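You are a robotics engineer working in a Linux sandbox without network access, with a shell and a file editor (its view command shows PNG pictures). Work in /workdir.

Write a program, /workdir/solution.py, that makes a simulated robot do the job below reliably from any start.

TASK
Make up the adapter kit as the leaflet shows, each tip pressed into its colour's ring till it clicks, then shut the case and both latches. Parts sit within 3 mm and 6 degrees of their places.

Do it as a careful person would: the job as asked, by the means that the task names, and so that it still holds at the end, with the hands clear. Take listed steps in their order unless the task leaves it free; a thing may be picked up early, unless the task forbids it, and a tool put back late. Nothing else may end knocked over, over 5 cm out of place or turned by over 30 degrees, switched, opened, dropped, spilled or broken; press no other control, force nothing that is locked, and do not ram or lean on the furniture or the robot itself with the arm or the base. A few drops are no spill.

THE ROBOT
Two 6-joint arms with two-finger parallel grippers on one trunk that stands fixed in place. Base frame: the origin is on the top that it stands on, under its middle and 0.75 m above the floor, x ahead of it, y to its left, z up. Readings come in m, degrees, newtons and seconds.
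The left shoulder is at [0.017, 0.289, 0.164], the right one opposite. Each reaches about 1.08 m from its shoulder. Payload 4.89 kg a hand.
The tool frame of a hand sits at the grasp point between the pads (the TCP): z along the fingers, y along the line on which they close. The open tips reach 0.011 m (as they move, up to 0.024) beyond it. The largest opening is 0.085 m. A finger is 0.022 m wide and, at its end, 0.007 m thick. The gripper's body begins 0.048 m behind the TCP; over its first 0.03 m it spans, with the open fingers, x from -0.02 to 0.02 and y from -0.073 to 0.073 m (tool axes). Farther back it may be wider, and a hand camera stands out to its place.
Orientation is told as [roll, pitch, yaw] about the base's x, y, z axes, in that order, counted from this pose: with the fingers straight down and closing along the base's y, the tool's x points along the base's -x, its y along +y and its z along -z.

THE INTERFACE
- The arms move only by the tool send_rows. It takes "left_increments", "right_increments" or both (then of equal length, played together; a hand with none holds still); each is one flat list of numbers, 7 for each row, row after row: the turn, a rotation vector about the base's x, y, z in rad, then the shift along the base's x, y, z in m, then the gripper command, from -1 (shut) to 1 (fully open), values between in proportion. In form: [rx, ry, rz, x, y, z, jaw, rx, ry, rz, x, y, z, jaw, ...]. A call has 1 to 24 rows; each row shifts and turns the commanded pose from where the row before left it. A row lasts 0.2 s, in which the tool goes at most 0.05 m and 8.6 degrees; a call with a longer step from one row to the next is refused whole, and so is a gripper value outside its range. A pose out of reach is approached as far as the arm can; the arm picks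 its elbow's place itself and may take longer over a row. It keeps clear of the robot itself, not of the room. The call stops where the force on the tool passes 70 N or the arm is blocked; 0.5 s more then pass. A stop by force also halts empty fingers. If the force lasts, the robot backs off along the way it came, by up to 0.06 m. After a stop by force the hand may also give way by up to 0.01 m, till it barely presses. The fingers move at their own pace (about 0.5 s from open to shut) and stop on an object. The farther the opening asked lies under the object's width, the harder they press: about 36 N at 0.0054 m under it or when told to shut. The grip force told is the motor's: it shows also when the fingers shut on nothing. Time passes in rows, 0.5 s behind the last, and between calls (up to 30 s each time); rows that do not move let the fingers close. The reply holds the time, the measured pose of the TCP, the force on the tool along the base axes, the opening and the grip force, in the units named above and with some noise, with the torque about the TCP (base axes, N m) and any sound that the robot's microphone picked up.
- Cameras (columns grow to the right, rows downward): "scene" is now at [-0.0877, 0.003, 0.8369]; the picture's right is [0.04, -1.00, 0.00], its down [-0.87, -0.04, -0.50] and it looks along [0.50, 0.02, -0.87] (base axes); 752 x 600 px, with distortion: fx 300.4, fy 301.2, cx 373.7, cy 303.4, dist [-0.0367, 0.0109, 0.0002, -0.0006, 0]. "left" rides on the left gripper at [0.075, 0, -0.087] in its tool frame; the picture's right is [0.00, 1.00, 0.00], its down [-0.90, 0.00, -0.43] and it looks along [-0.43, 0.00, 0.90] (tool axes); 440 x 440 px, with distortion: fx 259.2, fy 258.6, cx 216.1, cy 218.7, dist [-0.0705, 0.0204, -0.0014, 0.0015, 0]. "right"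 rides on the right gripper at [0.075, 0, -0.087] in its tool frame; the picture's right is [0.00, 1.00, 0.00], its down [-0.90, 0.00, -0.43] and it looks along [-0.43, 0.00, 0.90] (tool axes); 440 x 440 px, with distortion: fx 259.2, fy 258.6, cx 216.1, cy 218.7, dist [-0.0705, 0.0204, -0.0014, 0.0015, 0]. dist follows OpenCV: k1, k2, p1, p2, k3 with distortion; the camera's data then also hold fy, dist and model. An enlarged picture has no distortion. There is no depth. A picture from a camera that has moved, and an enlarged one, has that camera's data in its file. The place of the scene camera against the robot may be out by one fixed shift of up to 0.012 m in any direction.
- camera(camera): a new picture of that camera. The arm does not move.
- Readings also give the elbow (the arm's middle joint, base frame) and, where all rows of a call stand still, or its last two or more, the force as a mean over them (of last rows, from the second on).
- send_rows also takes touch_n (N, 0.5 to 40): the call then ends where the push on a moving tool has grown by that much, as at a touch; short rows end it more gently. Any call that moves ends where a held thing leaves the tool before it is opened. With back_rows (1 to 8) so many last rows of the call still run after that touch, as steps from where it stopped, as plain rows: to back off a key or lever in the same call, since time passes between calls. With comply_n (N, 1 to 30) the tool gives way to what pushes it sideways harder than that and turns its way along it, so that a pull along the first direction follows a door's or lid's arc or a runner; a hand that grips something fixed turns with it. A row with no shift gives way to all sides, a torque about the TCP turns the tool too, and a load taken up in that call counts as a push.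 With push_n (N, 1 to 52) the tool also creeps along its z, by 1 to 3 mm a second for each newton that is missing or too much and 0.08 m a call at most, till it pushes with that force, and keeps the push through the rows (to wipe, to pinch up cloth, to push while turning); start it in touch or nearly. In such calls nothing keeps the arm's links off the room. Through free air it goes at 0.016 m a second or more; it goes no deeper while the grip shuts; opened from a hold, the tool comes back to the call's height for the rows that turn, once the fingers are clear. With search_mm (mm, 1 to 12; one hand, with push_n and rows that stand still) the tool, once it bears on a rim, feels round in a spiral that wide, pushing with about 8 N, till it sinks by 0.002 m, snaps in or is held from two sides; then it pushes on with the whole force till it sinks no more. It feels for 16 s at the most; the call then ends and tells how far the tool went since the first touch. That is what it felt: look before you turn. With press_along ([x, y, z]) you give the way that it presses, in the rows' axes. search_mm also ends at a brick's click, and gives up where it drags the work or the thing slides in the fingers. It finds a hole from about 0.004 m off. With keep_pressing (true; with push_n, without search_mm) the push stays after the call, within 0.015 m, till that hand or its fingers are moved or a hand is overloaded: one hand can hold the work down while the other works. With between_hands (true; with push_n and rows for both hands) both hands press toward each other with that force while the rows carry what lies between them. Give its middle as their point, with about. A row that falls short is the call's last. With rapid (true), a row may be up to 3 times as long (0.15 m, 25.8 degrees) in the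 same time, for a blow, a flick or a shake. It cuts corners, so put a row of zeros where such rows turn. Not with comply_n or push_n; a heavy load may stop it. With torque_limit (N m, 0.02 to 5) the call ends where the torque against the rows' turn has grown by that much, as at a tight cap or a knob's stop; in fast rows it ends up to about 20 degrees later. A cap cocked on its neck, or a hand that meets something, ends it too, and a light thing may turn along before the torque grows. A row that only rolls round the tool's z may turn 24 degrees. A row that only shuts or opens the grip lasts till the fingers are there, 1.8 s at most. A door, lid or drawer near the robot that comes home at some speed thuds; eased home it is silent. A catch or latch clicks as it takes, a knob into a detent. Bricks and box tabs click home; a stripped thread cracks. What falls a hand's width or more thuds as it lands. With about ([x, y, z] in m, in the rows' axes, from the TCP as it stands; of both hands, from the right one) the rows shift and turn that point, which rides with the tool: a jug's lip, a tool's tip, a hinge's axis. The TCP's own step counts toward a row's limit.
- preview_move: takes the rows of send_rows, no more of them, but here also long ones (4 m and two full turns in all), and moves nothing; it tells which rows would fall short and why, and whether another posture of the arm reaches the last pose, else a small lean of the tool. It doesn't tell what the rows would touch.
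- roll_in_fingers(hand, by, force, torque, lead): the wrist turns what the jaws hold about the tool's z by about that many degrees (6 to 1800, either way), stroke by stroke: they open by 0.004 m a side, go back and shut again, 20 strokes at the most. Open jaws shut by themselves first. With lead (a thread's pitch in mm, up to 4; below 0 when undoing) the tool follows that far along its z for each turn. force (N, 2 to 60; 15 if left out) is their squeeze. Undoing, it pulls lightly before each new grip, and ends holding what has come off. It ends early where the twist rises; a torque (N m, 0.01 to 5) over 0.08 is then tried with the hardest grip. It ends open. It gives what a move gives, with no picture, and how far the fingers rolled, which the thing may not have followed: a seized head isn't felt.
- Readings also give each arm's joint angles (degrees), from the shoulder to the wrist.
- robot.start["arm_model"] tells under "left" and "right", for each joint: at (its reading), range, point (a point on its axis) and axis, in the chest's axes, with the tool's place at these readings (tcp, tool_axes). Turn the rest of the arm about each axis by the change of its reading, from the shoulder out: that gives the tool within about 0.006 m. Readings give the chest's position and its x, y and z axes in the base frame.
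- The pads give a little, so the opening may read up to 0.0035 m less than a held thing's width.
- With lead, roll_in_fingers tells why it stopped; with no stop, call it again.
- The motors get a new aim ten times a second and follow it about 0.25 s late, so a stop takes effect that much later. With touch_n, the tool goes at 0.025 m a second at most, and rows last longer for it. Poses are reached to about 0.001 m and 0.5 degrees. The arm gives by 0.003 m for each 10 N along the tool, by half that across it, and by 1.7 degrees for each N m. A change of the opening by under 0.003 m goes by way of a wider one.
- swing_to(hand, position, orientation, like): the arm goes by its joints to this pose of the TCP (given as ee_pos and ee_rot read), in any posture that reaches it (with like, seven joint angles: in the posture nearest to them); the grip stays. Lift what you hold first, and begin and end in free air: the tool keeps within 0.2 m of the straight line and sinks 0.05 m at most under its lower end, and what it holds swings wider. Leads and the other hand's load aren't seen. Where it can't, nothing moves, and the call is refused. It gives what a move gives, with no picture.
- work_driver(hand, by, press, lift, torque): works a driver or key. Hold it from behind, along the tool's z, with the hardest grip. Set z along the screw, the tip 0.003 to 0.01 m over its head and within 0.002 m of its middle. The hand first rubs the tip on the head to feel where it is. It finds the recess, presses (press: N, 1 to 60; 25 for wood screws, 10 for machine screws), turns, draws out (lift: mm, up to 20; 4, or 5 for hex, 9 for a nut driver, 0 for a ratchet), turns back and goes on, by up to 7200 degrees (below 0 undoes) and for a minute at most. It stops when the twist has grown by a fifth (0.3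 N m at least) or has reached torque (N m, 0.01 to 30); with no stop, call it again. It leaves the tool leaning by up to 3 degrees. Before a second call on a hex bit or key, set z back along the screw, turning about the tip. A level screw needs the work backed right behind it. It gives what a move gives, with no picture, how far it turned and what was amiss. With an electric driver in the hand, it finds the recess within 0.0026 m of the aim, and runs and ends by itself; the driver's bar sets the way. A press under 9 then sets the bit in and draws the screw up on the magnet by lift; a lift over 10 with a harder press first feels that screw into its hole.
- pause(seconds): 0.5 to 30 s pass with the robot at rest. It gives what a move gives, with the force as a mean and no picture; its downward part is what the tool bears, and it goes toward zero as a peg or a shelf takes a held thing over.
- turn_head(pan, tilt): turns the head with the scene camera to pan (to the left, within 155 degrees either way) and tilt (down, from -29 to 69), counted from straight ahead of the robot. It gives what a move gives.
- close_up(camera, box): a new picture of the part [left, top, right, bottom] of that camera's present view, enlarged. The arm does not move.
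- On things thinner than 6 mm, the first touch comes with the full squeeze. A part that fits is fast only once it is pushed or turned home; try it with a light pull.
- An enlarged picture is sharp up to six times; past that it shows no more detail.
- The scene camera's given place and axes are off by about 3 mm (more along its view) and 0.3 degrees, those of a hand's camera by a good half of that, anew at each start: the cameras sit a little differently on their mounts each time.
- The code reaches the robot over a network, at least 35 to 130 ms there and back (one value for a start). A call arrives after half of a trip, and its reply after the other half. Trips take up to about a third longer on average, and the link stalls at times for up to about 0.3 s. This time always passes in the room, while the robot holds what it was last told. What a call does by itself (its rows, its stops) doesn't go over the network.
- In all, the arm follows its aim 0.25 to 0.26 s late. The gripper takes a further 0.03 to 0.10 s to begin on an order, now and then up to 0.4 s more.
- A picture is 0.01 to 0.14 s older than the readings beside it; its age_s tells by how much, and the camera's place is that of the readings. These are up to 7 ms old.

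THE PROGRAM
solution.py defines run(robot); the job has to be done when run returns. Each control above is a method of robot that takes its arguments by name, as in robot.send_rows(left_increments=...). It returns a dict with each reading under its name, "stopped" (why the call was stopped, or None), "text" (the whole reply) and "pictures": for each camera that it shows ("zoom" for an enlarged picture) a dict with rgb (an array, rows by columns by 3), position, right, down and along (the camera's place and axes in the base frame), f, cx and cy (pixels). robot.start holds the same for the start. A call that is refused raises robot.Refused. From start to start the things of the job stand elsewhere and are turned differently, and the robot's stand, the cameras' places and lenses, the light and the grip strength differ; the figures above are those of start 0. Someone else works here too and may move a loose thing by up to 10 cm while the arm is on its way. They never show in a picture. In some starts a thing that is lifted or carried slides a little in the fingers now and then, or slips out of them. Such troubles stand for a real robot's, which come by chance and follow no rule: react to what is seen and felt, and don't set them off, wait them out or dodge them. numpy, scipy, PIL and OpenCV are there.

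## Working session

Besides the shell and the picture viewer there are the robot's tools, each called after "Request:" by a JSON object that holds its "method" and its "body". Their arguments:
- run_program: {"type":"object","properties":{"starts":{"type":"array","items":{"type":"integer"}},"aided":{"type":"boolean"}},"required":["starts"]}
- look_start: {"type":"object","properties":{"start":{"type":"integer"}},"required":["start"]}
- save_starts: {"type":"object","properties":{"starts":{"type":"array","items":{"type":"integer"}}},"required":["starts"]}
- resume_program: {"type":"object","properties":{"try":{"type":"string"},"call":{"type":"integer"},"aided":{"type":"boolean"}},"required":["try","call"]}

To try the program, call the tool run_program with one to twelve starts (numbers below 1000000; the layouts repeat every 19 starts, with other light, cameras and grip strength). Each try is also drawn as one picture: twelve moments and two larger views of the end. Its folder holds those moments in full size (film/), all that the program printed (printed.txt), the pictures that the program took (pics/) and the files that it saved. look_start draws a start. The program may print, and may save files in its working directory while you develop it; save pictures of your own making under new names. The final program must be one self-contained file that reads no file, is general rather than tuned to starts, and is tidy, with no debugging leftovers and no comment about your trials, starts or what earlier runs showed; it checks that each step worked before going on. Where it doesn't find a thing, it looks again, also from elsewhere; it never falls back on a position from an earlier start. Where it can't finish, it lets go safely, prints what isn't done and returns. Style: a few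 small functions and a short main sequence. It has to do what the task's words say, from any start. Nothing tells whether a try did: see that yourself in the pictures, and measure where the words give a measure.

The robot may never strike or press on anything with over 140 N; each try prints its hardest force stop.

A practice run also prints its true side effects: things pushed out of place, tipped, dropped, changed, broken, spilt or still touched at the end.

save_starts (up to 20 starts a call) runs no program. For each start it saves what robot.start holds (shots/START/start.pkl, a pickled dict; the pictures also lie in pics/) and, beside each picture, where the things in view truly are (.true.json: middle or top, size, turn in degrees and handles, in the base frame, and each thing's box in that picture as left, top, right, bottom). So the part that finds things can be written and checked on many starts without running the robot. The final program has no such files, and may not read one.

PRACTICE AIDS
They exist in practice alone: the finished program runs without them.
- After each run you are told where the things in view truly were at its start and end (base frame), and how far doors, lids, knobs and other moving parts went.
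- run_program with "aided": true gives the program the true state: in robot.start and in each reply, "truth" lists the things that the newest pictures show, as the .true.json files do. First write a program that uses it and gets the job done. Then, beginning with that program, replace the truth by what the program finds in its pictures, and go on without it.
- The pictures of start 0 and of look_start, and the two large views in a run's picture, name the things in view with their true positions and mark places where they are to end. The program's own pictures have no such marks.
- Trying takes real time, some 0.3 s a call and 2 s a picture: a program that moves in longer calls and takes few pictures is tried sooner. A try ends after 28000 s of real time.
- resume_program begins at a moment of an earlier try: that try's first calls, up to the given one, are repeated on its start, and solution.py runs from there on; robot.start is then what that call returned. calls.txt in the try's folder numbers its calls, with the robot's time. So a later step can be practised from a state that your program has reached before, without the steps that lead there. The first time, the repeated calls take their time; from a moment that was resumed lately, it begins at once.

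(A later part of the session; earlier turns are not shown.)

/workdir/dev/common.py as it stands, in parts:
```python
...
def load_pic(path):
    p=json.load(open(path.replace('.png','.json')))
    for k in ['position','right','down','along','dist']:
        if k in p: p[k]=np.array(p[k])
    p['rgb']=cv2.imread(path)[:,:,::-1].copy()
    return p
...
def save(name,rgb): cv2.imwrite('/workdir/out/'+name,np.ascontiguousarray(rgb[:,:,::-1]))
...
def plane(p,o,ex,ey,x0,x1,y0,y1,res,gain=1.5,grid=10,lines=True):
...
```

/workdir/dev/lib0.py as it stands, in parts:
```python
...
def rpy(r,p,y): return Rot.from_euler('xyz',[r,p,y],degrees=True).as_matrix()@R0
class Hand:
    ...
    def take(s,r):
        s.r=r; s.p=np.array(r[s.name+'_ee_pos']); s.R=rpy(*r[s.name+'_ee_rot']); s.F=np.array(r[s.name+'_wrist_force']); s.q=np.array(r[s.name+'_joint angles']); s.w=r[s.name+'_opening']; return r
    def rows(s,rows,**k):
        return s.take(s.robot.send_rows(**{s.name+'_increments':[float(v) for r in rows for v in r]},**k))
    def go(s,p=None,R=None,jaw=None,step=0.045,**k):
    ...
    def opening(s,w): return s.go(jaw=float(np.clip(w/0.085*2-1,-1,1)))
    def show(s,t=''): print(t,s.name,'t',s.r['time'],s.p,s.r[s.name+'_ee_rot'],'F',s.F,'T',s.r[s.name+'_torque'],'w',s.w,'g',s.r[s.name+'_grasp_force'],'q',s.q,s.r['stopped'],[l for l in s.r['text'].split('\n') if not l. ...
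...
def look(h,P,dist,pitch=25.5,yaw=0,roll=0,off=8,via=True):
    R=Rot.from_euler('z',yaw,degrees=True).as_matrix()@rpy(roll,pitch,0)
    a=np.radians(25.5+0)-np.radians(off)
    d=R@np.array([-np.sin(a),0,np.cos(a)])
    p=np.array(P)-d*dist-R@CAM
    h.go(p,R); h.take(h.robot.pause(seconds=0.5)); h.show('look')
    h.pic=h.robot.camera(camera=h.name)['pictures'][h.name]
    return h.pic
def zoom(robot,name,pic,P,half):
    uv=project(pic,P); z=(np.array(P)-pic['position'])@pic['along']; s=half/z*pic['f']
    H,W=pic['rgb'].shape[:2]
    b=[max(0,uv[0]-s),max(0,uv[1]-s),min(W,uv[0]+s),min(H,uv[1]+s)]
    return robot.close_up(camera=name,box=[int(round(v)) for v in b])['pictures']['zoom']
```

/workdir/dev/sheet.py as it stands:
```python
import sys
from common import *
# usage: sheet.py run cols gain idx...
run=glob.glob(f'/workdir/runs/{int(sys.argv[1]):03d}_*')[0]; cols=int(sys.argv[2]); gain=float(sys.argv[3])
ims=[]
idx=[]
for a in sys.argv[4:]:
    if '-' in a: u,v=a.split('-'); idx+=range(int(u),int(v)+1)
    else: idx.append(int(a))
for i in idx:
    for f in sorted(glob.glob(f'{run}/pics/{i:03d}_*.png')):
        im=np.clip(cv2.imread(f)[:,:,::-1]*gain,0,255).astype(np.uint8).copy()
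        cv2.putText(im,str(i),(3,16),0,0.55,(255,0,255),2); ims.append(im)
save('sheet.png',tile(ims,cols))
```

```bash
cd /workdir; cat dev/lib0.py > solution.py; cat >> solution.py <<'E'
def lid(robot):
    r=robot.camera(camera='scene'); return [(t['name'],t.get('now'),t['centre']) for t in r['truth'] if 'lid' in t['name'] or 'latch' in t['name'] or t['name']=='kit case']
def run(robot):
    r=robot.pause(seconds=0.5); robot.start=r
    R=Hand(robot,'right'); L=Hand(robot,'left'); L.jaw=-1
    piv=np.array([0.408,0.1,0.022])
    def at(a,r,h):
        a=np.radians(a); return piv+r*np.array([-np.cos(a),0,np.sin(a)])+h*np.array([np.sin(a),0,np.cos(a)])
    for a in [35,20,10,3]:
        L.go(at(a,0.17,0.044+0.011*np.sin(np.radians(a)))+[0,0,0.0245],step=0.005); F=L.F
        L.go(L.p+[0,0,0.01],step=0.005); print(a,F,lid(robot)[1])
    L.go(at(0,0.17,0.03)+[0,0,0.0245],step=0.003,touch_n=10); L.show()
    L.go(L.p+[0,0,0.02]); print(lid(robot))
    L.go(L.p+[0,0,0.1],jaw=1)
    p=look(L,[0.21,0.18,0.03],0.2,pitch=-35,yaw=-80)
    zoom(robot,'left',p,[0.205,0.18,0.022],0.04)
    p=look(L,[0.21,0.12,0.03],0.2,pitch=-35,yaw=-30)
    zoom(robot,'left',p,[0.205,0.18,0.022],0.04)
E
```

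```text
(no output)
```

Request:
{"method": "resume_program", "body": {"try": "009_start14", "call": 29, "aided": true}}

```text
start 14: the program ran to its end; ended at 64 s after 25 calls; force stops 0; side effects: none; picture: runs/010_start14/film.png
truly, at the start (base frame, m): kit case middle [0.305, 0.1, 0.011], turned -90.0 degrees; white power brick middle [0.358, 0.404, 0.019], turned -89.0 degrees; tied white lead middle [0.289, 0.4, 0.016], turned -92.0 degrees; black car plug middle [0.206, 0.283, 0.012], turned -11.0 degrees; slant pin mains head middle [0.256, -0.108, 0.035], turned -131.0 degrees; round pin mains head middle [0.151, -0.329, 0.03], turned -158.0 degrees; flat pin mains head middle [0.332, -0.304, 0.034], turned -75.0 degrees; three pin mains head middle [0.409, -0.219, 0.027], turned 178.0 degrees; yellow barrel tip middle [0.195, -0.07, 0.017], turned -114.0 degrees; orange barrel tip middle [0.158, -0.254, 0.017], turned 170.0 degrees; purple barrel tip middle [0.394, -0.302, 0.017], turned 37.0 degrees; blue barrel tip middle [0.205, -0.12, 0.023], turned -90.0 degrees; teal barrel tip middle [0.154, -0.057, 0.017], turned 100.0 degrees; green barrel tip middle [0.158, -0.021, 0.017], turned 154.0 degrees; black barrel tip middle [0.307, -0.361, 0.017], turned 15.0 degrees; kit case lid middle [0.471, 0.1, 0.109], turned to 108.0 degrees (shut 0.0, open 108.0)
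truly, at the end (base frame, m): kit case middle [0.304, 0.1, 0.011], turned -90.0 degrees; tied white lead middle [0.289, 0.4, 0.016], turned -92.0 degrees; black car plug middle [0.206, 0.283, 0.012], turned -11.0 degrees; slant pin mains head middle [0.256, -0.108, 0.035], turned -131.0 degrees; round pin mains head middle [0.151, -0.329, 0.03], turned -158.0 degrees; flat pin mains head middle [0.332, -0.304, 0.034], turned -75.0 degrees; three pin mains head middle [0.409, -0.219, 0.027], turned 178.0 degrees; yellow barrel tip middle [0.195, -0.07, 0.017], turned -114.0 degrees; orange barrel tip middle [0.158, -0.254, 0.017], turned 170.0 degrees; purple barrel tip middle [0.394, -0.302, 0.017], turned 37.0 degrees; blue barrel tip middle [0.205, -0.12, 0.023], turned -90.0 degrees; teal barrel tip middle [0.154, -0.057, 0.017], turned 100.0 degrees; green barrel tip middle [0.158, -0.021, 0.017], turned 154.0 degrees; black barrel tip middle [0.307, -0.361, 0.017], turned 15.0 degrees; left orange latch middle [0.191, 0.18, 0.014], turned to 80.0 degrees (shut 0.0, open 80.0); kit case lid middle [0.307, 0.1, 0.054], turned to -0.0 degrees (shut 0.0, open 108.0)
truly, parts that move: kit case lid turns from 0 (shut) to 108 (open) degrees: 108 at the start, -0 to 108 on the way, -0 at the end; left orange latch turns from 0 (shut) to 80 (open) degrees: 80 at the start, 80 to 80 on the way, 80 at the end
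35 [ 0.4 -0.4  0.3] ('kit case lid', 35.8, [0.345, 0.1, 0.107])
20 [-0.1  0.4  0.5] ('kit case lid', 20.5, [0.325, 0.1, 0.087])
10 [0.3 0.  0. ] ('kit case lid', 10.8, [0.315, 0.1, 0.072])
3 [ 0.1 -0.4 -0.4] ('kit case lid', 3.8, [0.31, 0.1, 0.061])
STOP stopped in row 11 (left hand): the force on the tool changed by as much as was asked; the commanded pose now lies on the row's line, as far along as the tool got
 left t 56.4 [0.2382 0.1001 0.0878] [0.2, 0.1, 0.0] F [-0.4 -0.1  0.3] T [-0.03, -0.02, 0.03] w 0.0001 g 24.4 q [ 39.5  -7.5   0.  138.1 130.4  90.1  39.5] stopped in row 11 (left hand): the force on the tool changed by as much as was asked; the commanded pose now lies on the row's line, as far along as the tool got ["left joints allow a turn about the tool's z of: [210.0, -130.0]", "stopped in row 11 (left hand): the force on the tool changed by as much as was asked; the commanded pose now lies on the row's line, as far along as the tool got"]
[('kit case', None, [0.304, 0.1, 0.011]), ('kit case lid', -0.0, [0.307, 0.1, 0.054])]
look left t 61.8 [0.2147 0.1874 0.1499] [-6.0, -24.1, -52.8] F [-0.2 -0.1  0.4] T [0.03, 0.01, -0.01] w 0.085 g 0.1 q [  2.4 -60.1   0.  153.8 105.   67.7 -49.5] None []
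look left t 63.9 [0.2141 0.1865 0.1495] [-6.0, -24.2, -52.3] F [-0.5 -0.1 -0.1] T [0.0, 0.01, 0.02] w 0.085 g 0.2 q [  3.1 -60.    0.  154.  105.7  67.9 -48.2] None []
```

```bash
cd /workdir/dev; ls ../runs/010*/pics | grep png | tr '\n' ' '; python3 sheet.py 10 4 1.5 49-70
```

```text
036_scene.png 041_scene.png 044_scene.png 047_scene.png 050_scene.png 053_scene.png 057_left.png 058_zoom.png 062_left.png 063_zoom.png 
```

View /workdir/out/sheet.png

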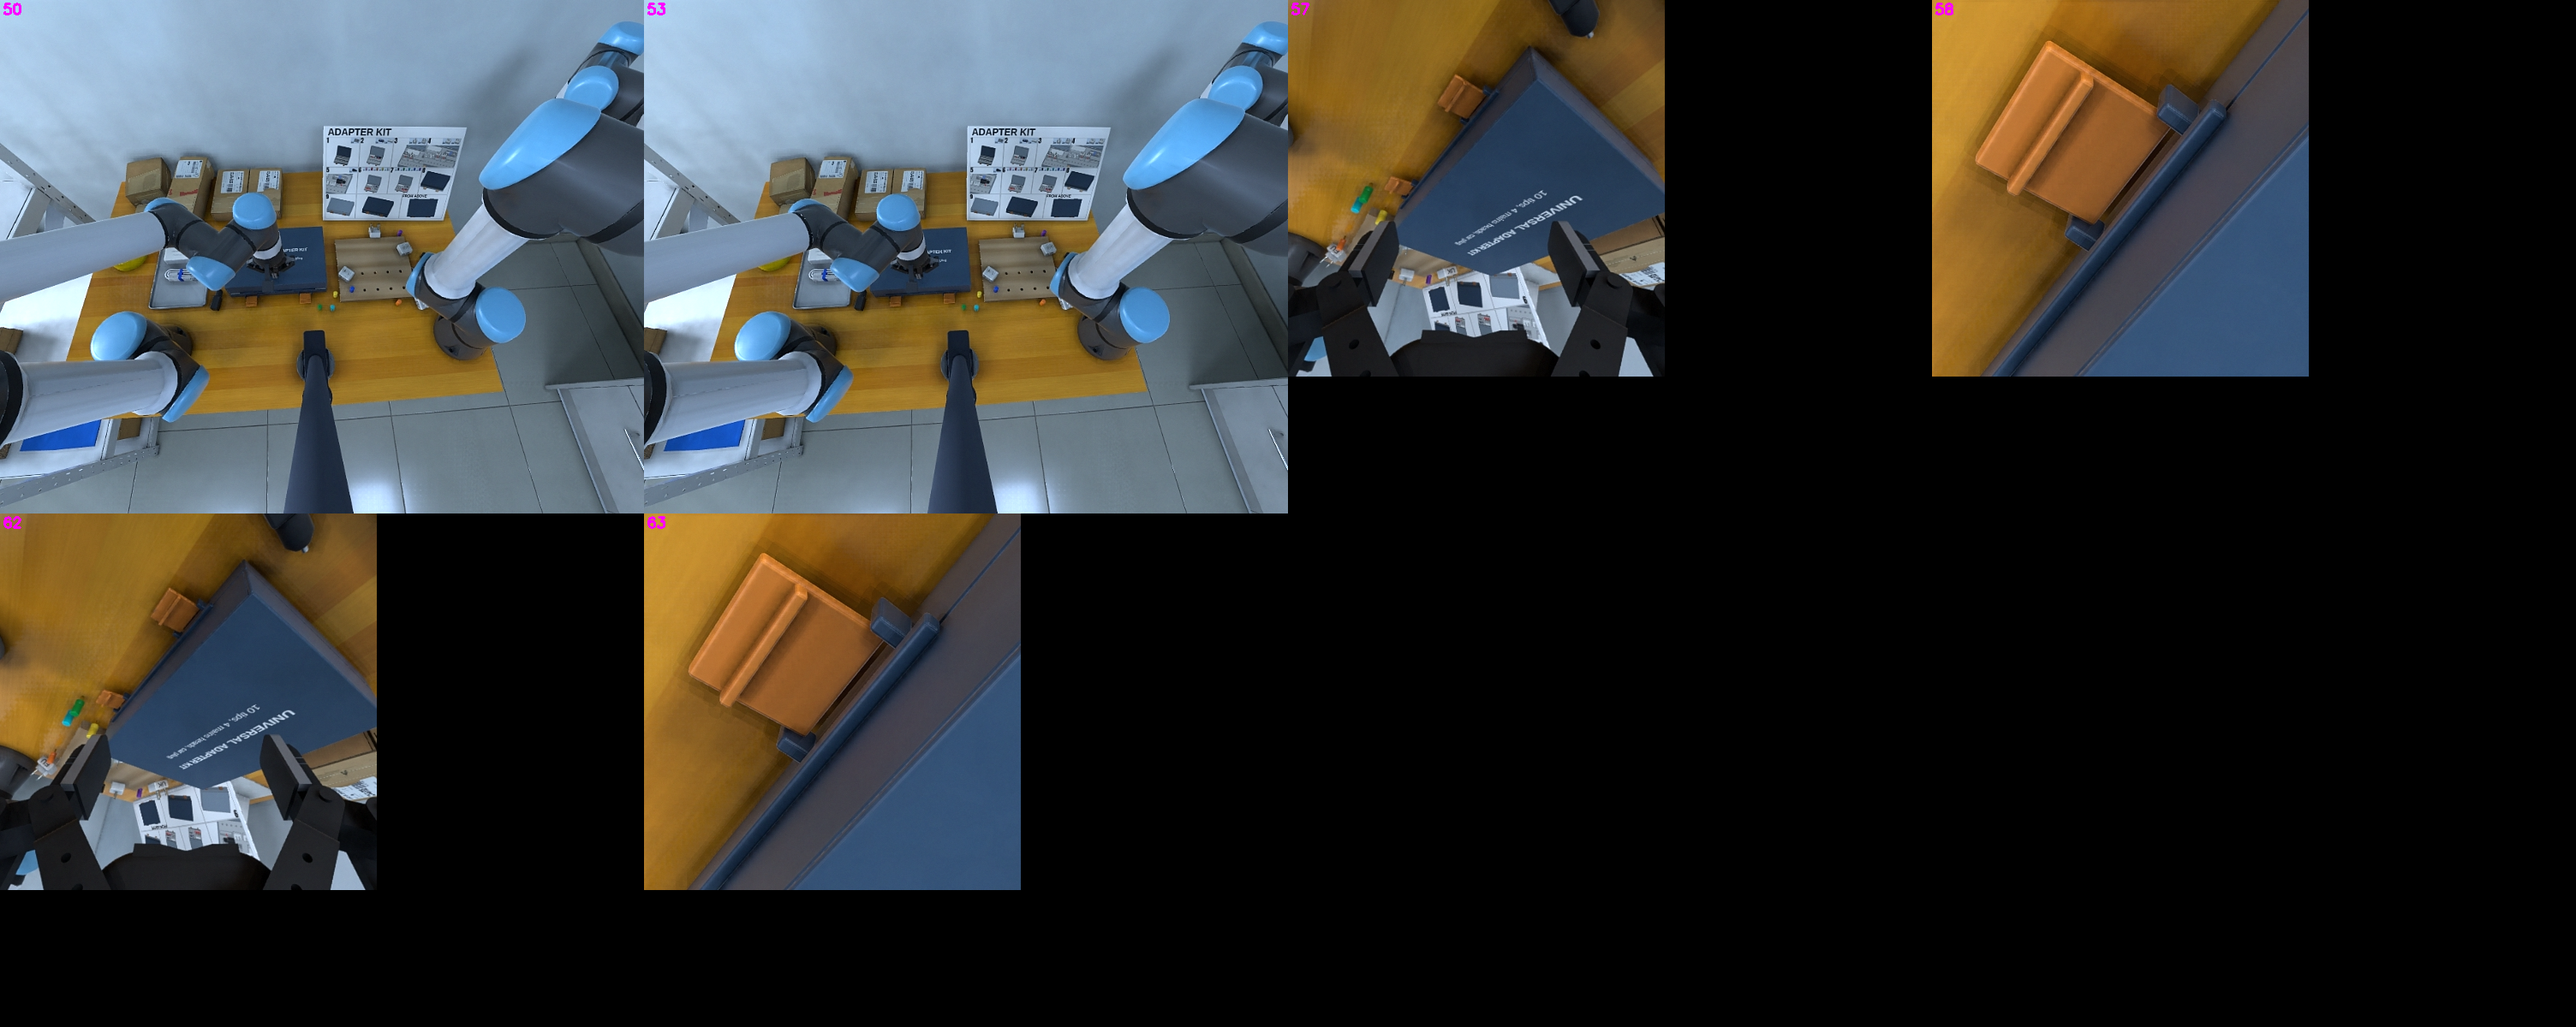

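```bash
cd /workdir
cat dev/lib0.py > solution.py; cat >> solution.py <<'E'
def lid(robot):
    r=robot.camera(camera='left'); return [(t['name'][:9],t.get('now'),t['centre'],t.get('pivot'),t.get('handles')) for t in r['truth'] if 'latch' in t['name'] or t['name']=='kit case']
def say(h,t): print(t,h.p,h.F,[l[:90] for l in h.r['text'].split('\n') if not l.startswith(('left','right','chest','head','time'))])
def run(robot):
    r=robot.pause(seconds=0.5); robot.start=r
    R=Hand(robot,'right'); L=Hand(robot,'left'); L.jaw=-1
    L.go([0.2,0.18,0.15],rpy(0,0,0)); L.go([0.16,0.18,0.1]); L.go([0.16,0.18,0.0275]); L.show(); print(lid(robot))
    def at(a,r=0.0305):
        a=np.radians(a); return np.array([0.2056-r*np.sin(a)-0.011,0.18,0.0245+0.003+0.8*r*(np.cos(a)-0.17)])
    for a in [80,70,60,45,30,20]:
        L.go(at(a),step=0.003); say(L,a)
    print(lid(robot))
    for i in range(8):
        L.go(L.p+[0.002,0,0],step=0.002); say(L,i)
    print(lid(robot))
E
```

```text
(no output)
```

Request:
{"method": "resume_program", "body": {"try": "010_start14", "call": 46, "aided": true}}

```text
start 14: the program ran to its end; ended at 78 s after 21 calls; force stops 0; side effects: kit latch1 is still touched; picture: runs/011_start14/film.png
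truly, at the start (base frame, m): kit case middle [0.305, 0.1, 0.011], turned -90.0 degrees; white power brick middle [0.358, 0.404, 0.019], turned -89.0 degrees; tied white lead middle [0.289, 0.4, 0.016], turned -92.0 degrees; black car plug middle [0.206, 0.283, 0.012], turned -11.0 degrees; slant pin mains head middle [0.256, -0.108, 0.035], turned -131.0 degrees; round pin mains head middle [0.151, -0.329, 0.03], turned -158.0 degrees; flat pin mains head middle [0.332, -0.304, 0.034], turned -75.0 degrees; three pin mains head middle [0.409, -0.219, 0.027], turned 178.0 degrees; yellow barrel tip middle [0.195, -0.07, 0.017], turned -114.0 degrees; orange barrel tip middle [0.158, -0.254, 0.017], turned 170.0 degrees; purple barrel tip middle [0.394, -0.302, 0.017], turned 37.0 degrees; blue barrel tip middle [0.205, -0.12, 0.023], turned -90.0 degrees; teal barrel tip middle [0.154, -0.057, 0.017], turned 100.0 degrees; green barrel tip middle [0.158, -0.021, 0.017], turned 154.0 degrees; black barrel tip middle [0.307, -0.361, 0.017], turned 15.0 degrees; kit case lid middle [0.471, 0.1, 0.109], turned to 108.0 degrees (shut 0.0, open 108.0)
truly, at the end (base frame, m): kit case middle [0.311, 0.099, 0.011], turned -92.0 degrees; white power brick middle [0.358, 0.404, 0.019], turned -89.0 degrees; tied white lead middle [0.289, 0.4, 0.016], turned -92.0 degrees; black car plug middle [0.206, 0.283, 0.012], turned -11.0 degrees; slant pin mains head middle [0.256, -0.108, 0.035], turned -131.0 degrees; round pin mains head middle [0.151, -0.329, 0.03], turned -158.0 degrees; flat pin mains head middle [0.332, -0.304, 0.034], turned -75.0 degrees; three pin mains head middle [0.409, -0.219, 0.027], turned 178.0 degrees; yellow barrel tip middle [0.195, -0.07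, 0.017], turned -114.0 degrees; orange barrel tip middle [0.158, -0.254, 0.017], turned 170.0 degrees; purple barrel tip middle [0.394, -0.302, 0.017], turned 37.0 degrees; blue barrel tip middle [0.205, -0.12, 0.023], turned -90.0 degrees; teal barrel tip middle [0.154, -0.057, 0.017], turned 100.0 degrees; green barrel tip middle [0.158, -0.021, 0.017], turned 154.0 degrees; black barrel tip middle [0.307, -0.361, 0.017], turned 15.0 degrees; left orange latch middle [0.213, 0.182, 0.025], turned to -0.0 degrees (shut 0.0, open 80.0)
truly, parts that move: kit case lid turns from 0 (shut) to 108 (open) degrees: 108 at the start, -0 to 108 on the way, -0 at the end; left orange latch turns from 0 (shut) to 80 (open) degrees: 80 at the start, -0 to 80 on the way, -0 at the end
 left t 62.8 [0.1595 0.1797 0.0278] [0.0, 0.0, -0.1] F [ 0.4 -0.6  0.6] T [0.0, 0.01, -0.01] w 0.0 g 26.9 q [ 36.5 -18.    0.  157.6 139.7  90.   36.4] None ["left joints allow a turn about the tool's z of: [210.0, -130.0]"]
[('kit case', None, [0.304, 0.1, 0.011], None, None), ('left oran', 80.0, [0.191, 0.18, 0.014], [0.204, 0.18, 0.011], [[0.18, 0.18, 0.015]])]
80 [0.1637 0.1796 0.0273] [0.9 0.2 0. ] []
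70 [0.1658 0.1806 0.0316] [-4.   0.9  0.8] []
60 [0.1678 0.1798 0.0359] [-3.1  0.3  1. ] []
45 [0.1742 0.18   0.041 ] [-0.2  0.9  0. ] []
30 [0.1786 0.1796 0.0448] [-0.5 -0.2 -0.2] []
20 [0.1842 0.1805 0.0455] [-0.4  0.2  0.6] []
[('kit case', None, [0.305, 0.1, 0.011], None, None), ('left oran', 16.6, [0.202, 0.18, 0.024], [0.205, 0.18, 0.011], [[0.198, 0.18, 0.035]])]
0 [0.1862 0.1805 0.0454] [ 0.  -0.1 -0.1] []
1 [0.1884 0.1802 0.0456] [-0.3  0.3  0. ] ['heard: click']
2 [0.1899 0.1811 0.0453] [-0.4 -0.1 -0.2] []
3 [0.1921 0.1808 0.0452] [0.1 0.2 1. ] []
4 [0.1942 0.1806 0.0459] [-3.3  0.3 -0.2] []
5 [0.1957 0.1804 0.0461] [-3.2  0.3  0.9] []
6 [0.1977 0.1801 0.0465] [-3.9  0.8  2. ] []
7 [0.2    0.1805 0.0463] [-4.7  1.   2.9] []
[('kit case', None, [0.311, 0.099, 0.011], None, None), ('left oran', -0.0, [0.213, 0.182, 0.025], [0.213, 0.182, 0.011], [[0.212, 0.182, 0.036]])]
```

```bash
cd /workdir
cat dev/lib0.py > solution.py; cat >> solution.py <<'E'
def tr(r,n): return [(t['name'][:9],t['centre'],t.get('tilt')) for t in r['truth'] if n in t['name']]
def say(h,t): print(t,h.p,h.r[h.name+'_ee_rot'],h.F,h.w,h.r[h.name+'_grasp_force'],[l[:120] for l in h.r['text'].split('\n') if not l.startswith(('left','right','chest','head','time'))])
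def run(robot):
    L=Hand(robot,'left'); R0_=rpy(0,0,0)
    L.go([0.47,0.0,0.32]); L.go([0.25,-0.057,0.32]); L.go([0.154,-0.057,0.12],R0_); L.opening(0.024)
    g=np.array([0.154,-0.057,0.0245+0.018])
    L.go(g,R0_); say(L,'at'); L.take(robot.pause(seconds=0.5)); say(L,'rest')
    L.rows([[0,0,0,*(g-L.p),L.jaw]]); say(L,'corr');L.take(robot.pause(seconds=0.5)); say(L,'rest')
    p=robot.camera(camera='left')['pictures']['left']; zoom(robot,'left',p,g-[0,0,0.022],0.025)
    L.rows([[0,0,0,0,0,0,0.014/0.085*2-1]]); say(L,'14'); L.jaw=-1; L.rows([[0]*6+[-1]]); say(L,'grip')
    zoom(robot,'left',p,g-[0,0,0.022],0.025)
    L.go(g+[0,0,0.05],R0_); h=np.array([0.2426,0.035,0.0173+0.0425+0.003])
    L.go(h+[0,0,0.03],R0_); L.go(h,R0_);  L.take(robot.pause(seconds=0.5)); say(L,'above')
    r=robot.camera(camera='left'); print(tr(r,'teal')); p=r['pictures']['left']; zoom(robot,'left',p,L.p-[0,0,0.027],0.025)
    for i in range(17):
        L.rows([[0,0,0,0,0,-0.001,-1],[0]*6+[-1],[0]*6+[-1]]); say(L,i)
    L.opening(0.024); L.go(L.p+[0,0,0.04]); r=robot.camera(camera='left'); print(tr(r,'teal')); zoom(robot,'left',r['pictures']['left'],[0.2426,0.035,0.025],0.025)
E
```

```text
(no output)
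```

Request:
{"method": "run_program", "body": {"starts": [14], "aided": true}}

```text
start 14: the program ran to its end; ended at 40 s after 40 calls; force stops 0; side effects: none; picture: runs/012_start14/film.png
truly, at the start (base frame, m): kit case middle [0.305, 0.1, 0.011], turned -90.0 degrees; white power brick middle [0.358, 0.404, 0.019], turned -89.0 degrees; tied white lead middle [0.289, 0.4, 0.016], turned -92.0 degrees; black car plug middle [0.206, 0.283, 0.012], turned -11.0 degrees; slant pin mains head middle [0.256, -0.108, 0.035], turned -131.0 degrees; round pin mains head middle [0.151, -0.329, 0.03], turned -158.0 degrees; flat pin mains head middle [0.332, -0.304, 0.034], turned -75.0 degrees; three pin mains head middle [0.409, -0.219, 0.027], turned 178.0 degrees; yellow barrel tip middle [0.195, -0.07, 0.017], turned -114.0 degrees; orange barrel tip middle [0.158, -0.254, 0.017], turned 170.0 degrees; purple barrel tip middle [0.394, -0.302, 0.017], turned 37.0 degrees; blue barrel tip middle [0.205, -0.12, 0.023], turned -90.0 degrees; teal barrel tip middle [0.154, -0.057, 0.017], turned 100.0 degrees; green barrel tip middle [0.158, -0.021, 0.017], turned 154.0 degrees; black barrel tip middle [0.307, -0.361, 0.017], turned 15.0 degrees; kit case lid middle [0.471, 0.1, 0.109], turned to 108.0 degrees (shut 0.0, open 108.0)
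truly, at the end (base frame, m): kit case middle [0.304, 0.1, 0.011], turned -90.0 degrees; white power brick middle [0.358, 0.404, 0.019], turned -89.0 degrees; tied white lead middle [0.289, 0.4, 0.016], turned -92.0 degrees; black car plug middle [0.206, 0.283, 0.012], turned -11.0 degrees; slant pin mains head middle [0.256, -0.108, 0.035], turned -131.0 degrees; round pin mains head middle [0.151, -0.329, 0.03], turned -158.0 degrees; flat pin mains head middle [0.332, -0.304, 0.034], turned -75.0 degrees; three pin mains head middle [0.409, -0.219, 0.027], turned 178.0 degrees; yellow barrel tip middle [0.195, -0.07, 0.017], turned -114.0 degrees; orange barrel tip middle [0.158, -0.254, 0.017], turned 170.0 degrees; purple barrel tip middle [0.394, -0.302, 0.017], turned 37.0 degrees; blue barrel tip middle [0.205, -0.12, 0.023], turned -90.0 degrees; teal barrel tip middle [0.243, 0.035, 0.026], turned 100.0 degrees; green barrel tip middle [0.158, -0.021, 0.017], turned 154.0 degrees; black barrel tip middle [0.307, -0.361, 0.017], turned 15.0 degrees; right orange latch middle [0.191, 0.02, 0.014], turned to 80.0 degrees (shut 0.0, open 80.0)
truly, parts that move: kit case lid turns from 0 (shut) to 108 (open) degrees: 108 at the start, 108 to 108 on the way, 108 at the end; right orange latch turns from 0 (shut) to 80 (open) degrees: 80 at the start, 80 to 80 on the way, 80 at the end
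at [ 0.1536 -0.0579  0.0423] [0.1, 0.2, 0.0] [-0.2  0.   0.2] 0.0244 0.1 []
rest [ 0.1536 -0.0579  0.0427] [-0.1, 0.1, 0.0] [ 0.5 -0.7 -0.2] 0.0244 0.1 []
corr [ 0.1538 -0.0569  0.0426] [-0.1, 0.1, 0.0] [ 0.2 -1.1 -0.4] 0.0244 0.0 []
rest [ 0.1537 -0.0569  0.0426] [-0.1, 0.1, 0.0] [-0.5  0.8  0.1] 0.0244 0.0 []
14 [ 0.1542 -0.0569  0.0425] [-0.1, 0.1, 0.0] [-0.7 -0.2 -0.2] 0.0145 0.0 []
grip [ 0.1542 -0.0569  0.0426] [-0.1, 0.1, 0.0] [-0.4 -1.2  0.7] 0.0122 34.3 []
above [0.242  0.0345 0.0625] [-0.1, -0.4, 0.0] [ 0.5  0.1 -0.5] 0.0122 34.0 []
[('teal barr', [0.242, 0.035, 0.036], 0)]
0 [0.2421 0.0348 0.0615] [-0.1, -0.4, 0.0] [ 0.1  0.4 -0.3] 0.0122 33.9 []
1 [0.2425 0.0347 0.0607] [0.0, -0.5, 0.0] [1.1 1.1 0.3] 0.0122 34.3 []
2 [0.2424 0.035  0.0596] [-0.1, -0.4, 0.0] [0.5 0.5 0.8] 0.0122 33.9 []
3 [0.2425 0.035  0.0589] [-0.1, -0.4, 0.0] [0.  0.3 2.1] 0.0122 34.0 []
4 [0.2427 0.035  0.0579] [-0.1, -0.4, 0.0] [0.4 0.1 3.7] 0.0122 33.8 []
5 [0.2427 0.035  0.0577] [-0.1, -0.4, 0.0] [-0.8 -0.4  3.3] 0.0122 33.9 []
6 [0.2424 0.0349 0.0568] [-0.1, -0.4, 0.0] [-1.1 -0.2  4.5] 0.0122 33.5 []
7 [0.2424 0.0349 0.0563] [0.0, -0.4, 0.0] [-1.4  0.9  5.3] 0.0122 33.1 []
8 [0.2425 0.0348 0.0545] [-0.1, -0.4, 0.0] [-0.7  0.9  5.7] 0.0122 33.3 []
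9 [0.2425 0.035  0.0539] [-0.1, -0.4, 0.0] [0.7 0.6 5.7] 0.0122 33.4 []
10 [0.2425 0.0349 0.0526] [-0.1, -0.4, 0.0] [0.  0.4 4.3] 0.0122 33.7 ['heard: snap']
11 [0.2426 0.0349 0.0518] [-0.1, -0.4, 0.0] [ 0.5 -0.1  4.3] 0.0122 33.8 []
12 [0.2424 0.0349 0.0514] [-0.1, -0.6, 0.0] [2.3 1.1 8.9] 0.0122 33.9 []
13 [0.2426 0.0349 0.0514] [-0.1, -0.3, 0.0] [-0.3  1.4  9.6] 0.0122 34.0 []
14 [0.2427 0.0349 0.0514] [0.0, -0.3, 0.0] [-1.7  2.1 12.7] 0.0122 34.0 []
15 [0.2425 0.0349 0.0514] [-0.1, -0.5, 0.0] [ 2.1  2.4 14.5] 0.0122 33.8 []
16 [0.2425 0.0349 0.0514] [0.0, -0.5, 0.0] [-0.7  2.6 16.4] 0.0122 34.1 []
[('teal barr', [0.243, 0.035, 0.026], 0)]
```

```bash
cd /workdir/dev; head -12 ../runs/012*/printed.txt; rm -f ../runs/012*/pics/*_left.png; python3 sheet.py 12 4 1.2 1-70
```

```text
at [ 0.1536 -0.0579  0.0423] [0.1, 0.2, 0.0] [-0.2  0.   0.2] 0.0244 0.1 []
rest [ 0.1536 -0.0579  0.0427] [-0.1, 0.1, 0.0] [ 0.5 -0.7 -0.2] 0.0244 0.1 []
corr [ 0.1538 -0.0569  0.0426] [-0.1, 0.1, 0.0] [ 0.2 -1.1 -0.4] 0.0244 0.0 []
rest [ 0.1537 -0.0569  0.0426] [-0.1, 0.1, 0.0] [-0.5  0.8  0.1] 0.0244 0.0 []
14 [ 0.1542 -0.0569  0.0425] [-0.1, 0.1, 0.0] [-0.7 -0.2 -0.2] 0.0145 0.0 []
grip [ 0.1542 -0.0569  0.0426] [-0.1, 0.1, 0.0] [-0.4 -1.2  0.7] 0.0122 34.3 []
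above [0.242  0.0345 0.0625] [-0.1, -0.4, 0.0] [ 0.5  0.1 -0.5] 0.0122 34.0 []
[('teal barr', [0.242, 0.035, 0.036], 0)]
0 [0.2421 0.0348 0.0615] [-0.1, -0.4, 0.0] [ 0.1  0.4 -0.3] 0.0122 33.9 []
1 [0.2425 0.0347 0.0607] [0.0, -0.5, 0.0] [1.1 1.1 0.3] 0.0122 34.3 []
2 [0.2424 0.035  0.0596] [-0.1, -0.4, 0.0] [0.5 0.5 0.8] 0.0122 33.9 []
3 [0.2425 0.035  0.0589] [-0.1, -0.4, 0.0] [0.  0.3 2.1] 0.0122 34.0 []
```

View /workdir/out/sheet.png

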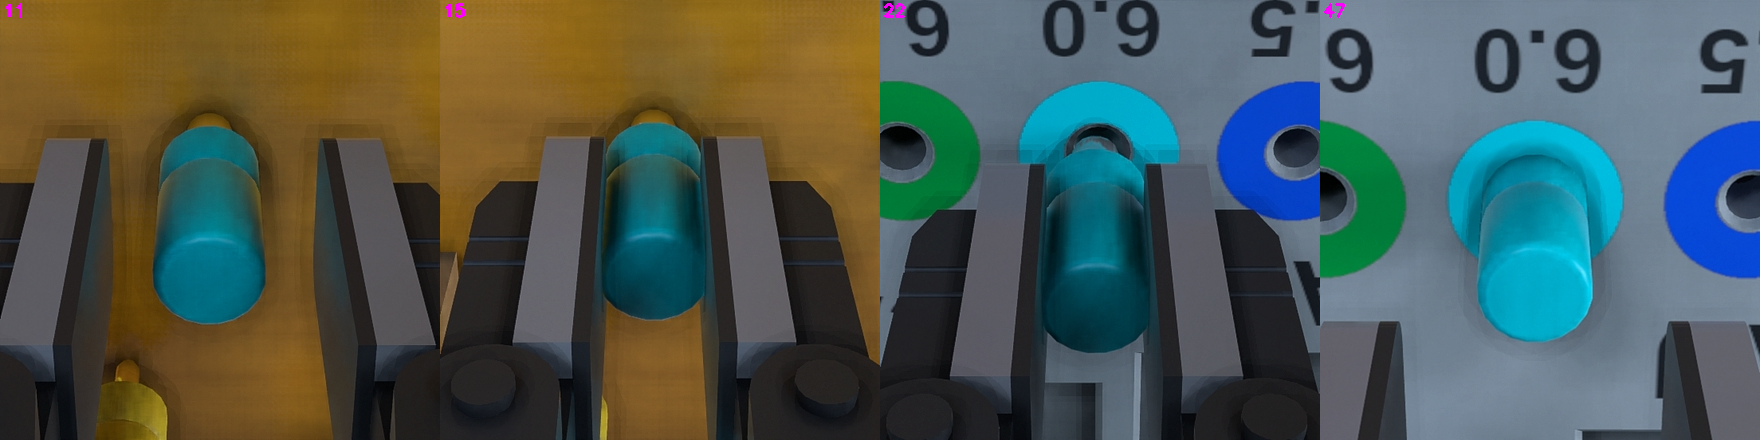

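```bash
cd /workdir
cat dev/lib0.py > solution.py; cat >> solution.py <<'E'
def run(robot):
    R=Hand(robot,'right'); L=Hand(robot,'left')
    L.go([0.47,0.1,0.4]); R.go([0.49,-0.5,0.42]); R.go([0.42,-0.2,0.42],rpy(0,0,90))
    look(L,[0.42,-0.2,0.48],0.5,pitch=-55,yaw=-90,off=10); p=L.pic
    for w in [0.085,0.055,0.02]:
        R.opening(w); R.show(); zoom(robot,'left',p,[0.42,-0.2,0.475],0.095)
    R.go([0.42,-0.2,0.42],rpy(0,0,0)); R.show(); zoom(robot,'left',p,[0.41,-0.2,0.485],0.105)
    zoom(robot,'left',p,[0.39,-0.2,0.58],0.2)
E
```

```text
(no output)
```

Request:
{"method": "run_program", "body": {"starts": [14]}}

```text
start 14: the program ran to its end; ended at 17 s after 15 calls; force stops 0; side effects: none; picture: runs/013_start14/film.png
truly, at the start (base frame, m): kit case middle [0.305, 0.1, 0.011], turned -90.0 degrees; white power brick middle [0.358, 0.404, 0.019], turned -89.0 degrees; tied white lead middle [0.289, 0.4, 0.016], turned -92.0 degrees; black car plug middle [0.206, 0.283, 0.012], turned -11.0 degrees; slant pin mains head middle [0.256, -0.108, 0.035], turned -131.0 degrees; round pin mains head middle [0.151, -0.329, 0.03], turned -158.0 degrees; flat pin mains head middle [0.332, -0.304, 0.034], turned -75.0 degrees; three pin mains head middle [0.409, -0.219, 0.027], turned 178.0 degrees; yellow barrel tip middle [0.195, -0.07, 0.017], turned -114.0 degrees; orange barrel tip middle [0.158, -0.254, 0.017], turned 170.0 degrees; purple barrel tip middle [0.394, -0.302, 0.017], turned 37.0 degrees; blue barrel tip middle [0.205, -0.12, 0.023], turned -90.0 degrees; teal barrel tip middle [0.154, -0.057, 0.017], turned 100.0 degrees; green barrel tip middle [0.158, -0.021, 0.017], turned 154.0 degrees; black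 barrel tip middle [0.307, -0.361, 0.017], turned 15.0 degrees; kit case lid middle [0.471, 0.1, 0.109], turned to 108.0 degrees (shut 0.0, open 108.0)
truly, at the end (base frame, m): kit case middle [0.305, 0.1, 0.011], turned -90.0 degrees; white power brick middle [0.358, 0.404, 0.019], turned -89.0 degrees; tied white lead middle [0.289, 0.4, 0.016], turned -92.0 degrees; black car plug middle [0.206, 0.283, 0.012], turned -11.0 degrees; slant pin mains head middle [0.256, -0.108, 0.035], turned -131.0 degrees; round pin mains head middle [0.151, -0.329, 0.03], turned -158.0 degrees; flat pin mains head middle [0.332, -0.304, 0.034], turned -75.0 degrees; three pin mains head middle [0.409, -0.219, 0.027], turned 178.0 degrees; white barrel tip middle [0.264, -0.331, 0.006], turned -43.0 degrees; yellow barrel tip middle [0.195, -0.07, 0.017], turned -114.0 degrees; orange barrel tip middle [0.158, -0.254, 0.017], turned 170.0 degrees; red barrel tip middle [0.217, -0.331, 0.017], turned 45.0 degrees; pink barrel tip middle [0.245, -0.411, 0.017], turned 89.0 degrees; purple barrel tip middle [0.394, -0.302, 0.017], turned 37.0 degrees; blue barrel tip middle [0.205, -0.12, 0.023], turned -90.0 degrees; teal barrel tip middle [0.154, -0.057, 0.017], turned 100.0 degrees
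truly, parts that move: kit case lid turns from 0 (shut) to 108 (open) degrees: 108 at the start, 108 to 108 on the way, 108 at the end
look left t 10.7 [0.4185 0.1551 0.6585] [0.4, -55.1, -89.9] F [-0.5  0.5 -0.1] T [0.04, 0.0, -0.01] w 0.0851 g 0.0 q [ -11.1   -9.5    0.    61.9   37.6   36.3 -108.4] None []
 right t 11.6 [ 0.421  -0.1993  0.42  ] [0.2, 0.2, 90.0] F [ 0.1 -0.4  0. ] T [0.03, 0.03, 0.01] w 0.0855 g 0.2 q [ 13.  -11.    0.   89.1  77.8  90.1 -77. ] None ["right joints allow a turn about the tool's z of: [250.0, -90.0]"]
 right t 12.8 [ 0.421  -0.1993  0.4199] [0.2, 0.2, 90.0] F [-0.2  0.   0. ] T [-0.02, 0.02, -0.01] w 0.0552 g 0.1 q [ 13.  -11.    0.   89.1  77.8  90.1 -77. ] None ["right joints allow a turn about the tool's z of: [250.0, -90.0]"]
 right t 13.9 [ 0.421  -0.1993  0.4199] [0.2, 0.2, 90.0] F [-0.2  0.2 -0.2] T [0.01, 0.01, -0.01] w 0.0199 g 0.0 q [ 13.  -11.    0.   89.1  77.8  90.1 -77. ] None ["right joints allow a turn about the tool's z of: [250.0, -90.0]"]
 right t 17.0 [ 0.4205 -0.2013  0.4202] [-0.1, -0.3, -0.1] F [-0.2 -0.8 -0.8] T [-0.02, 0.03, 0.03] w 0.0199 g 0.0 q [ 12.8 -11.5   0.   89.5  78.3  90.1  12.9] None ["right joints allow a turn about the tool's z of: [160.0, -180.0]"]
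```

```bash
cd /workdir/dev; python3 -c "
from common import *
fs=sorted(glob.glob('../runs/013*/pics/*zoom.png')); ims=[]
for k,f in enumerate(fs):
    p=load_pic(f)
    if k<3: ims.append(plane(p,[0.42,-0.2,0.42],[1,0,0],[0,0,1],-5,85,-30,150,0.3,gain=2.2))
    elif k==3: ims.append(plane(p,[0.42,-0.2,0.42],[-1,0,0],[0,0,1],-50,115,-30,150,0.3,gain=2.2))
save('o.png',np.hstack(ims))
"
```

```text
(no output)
```

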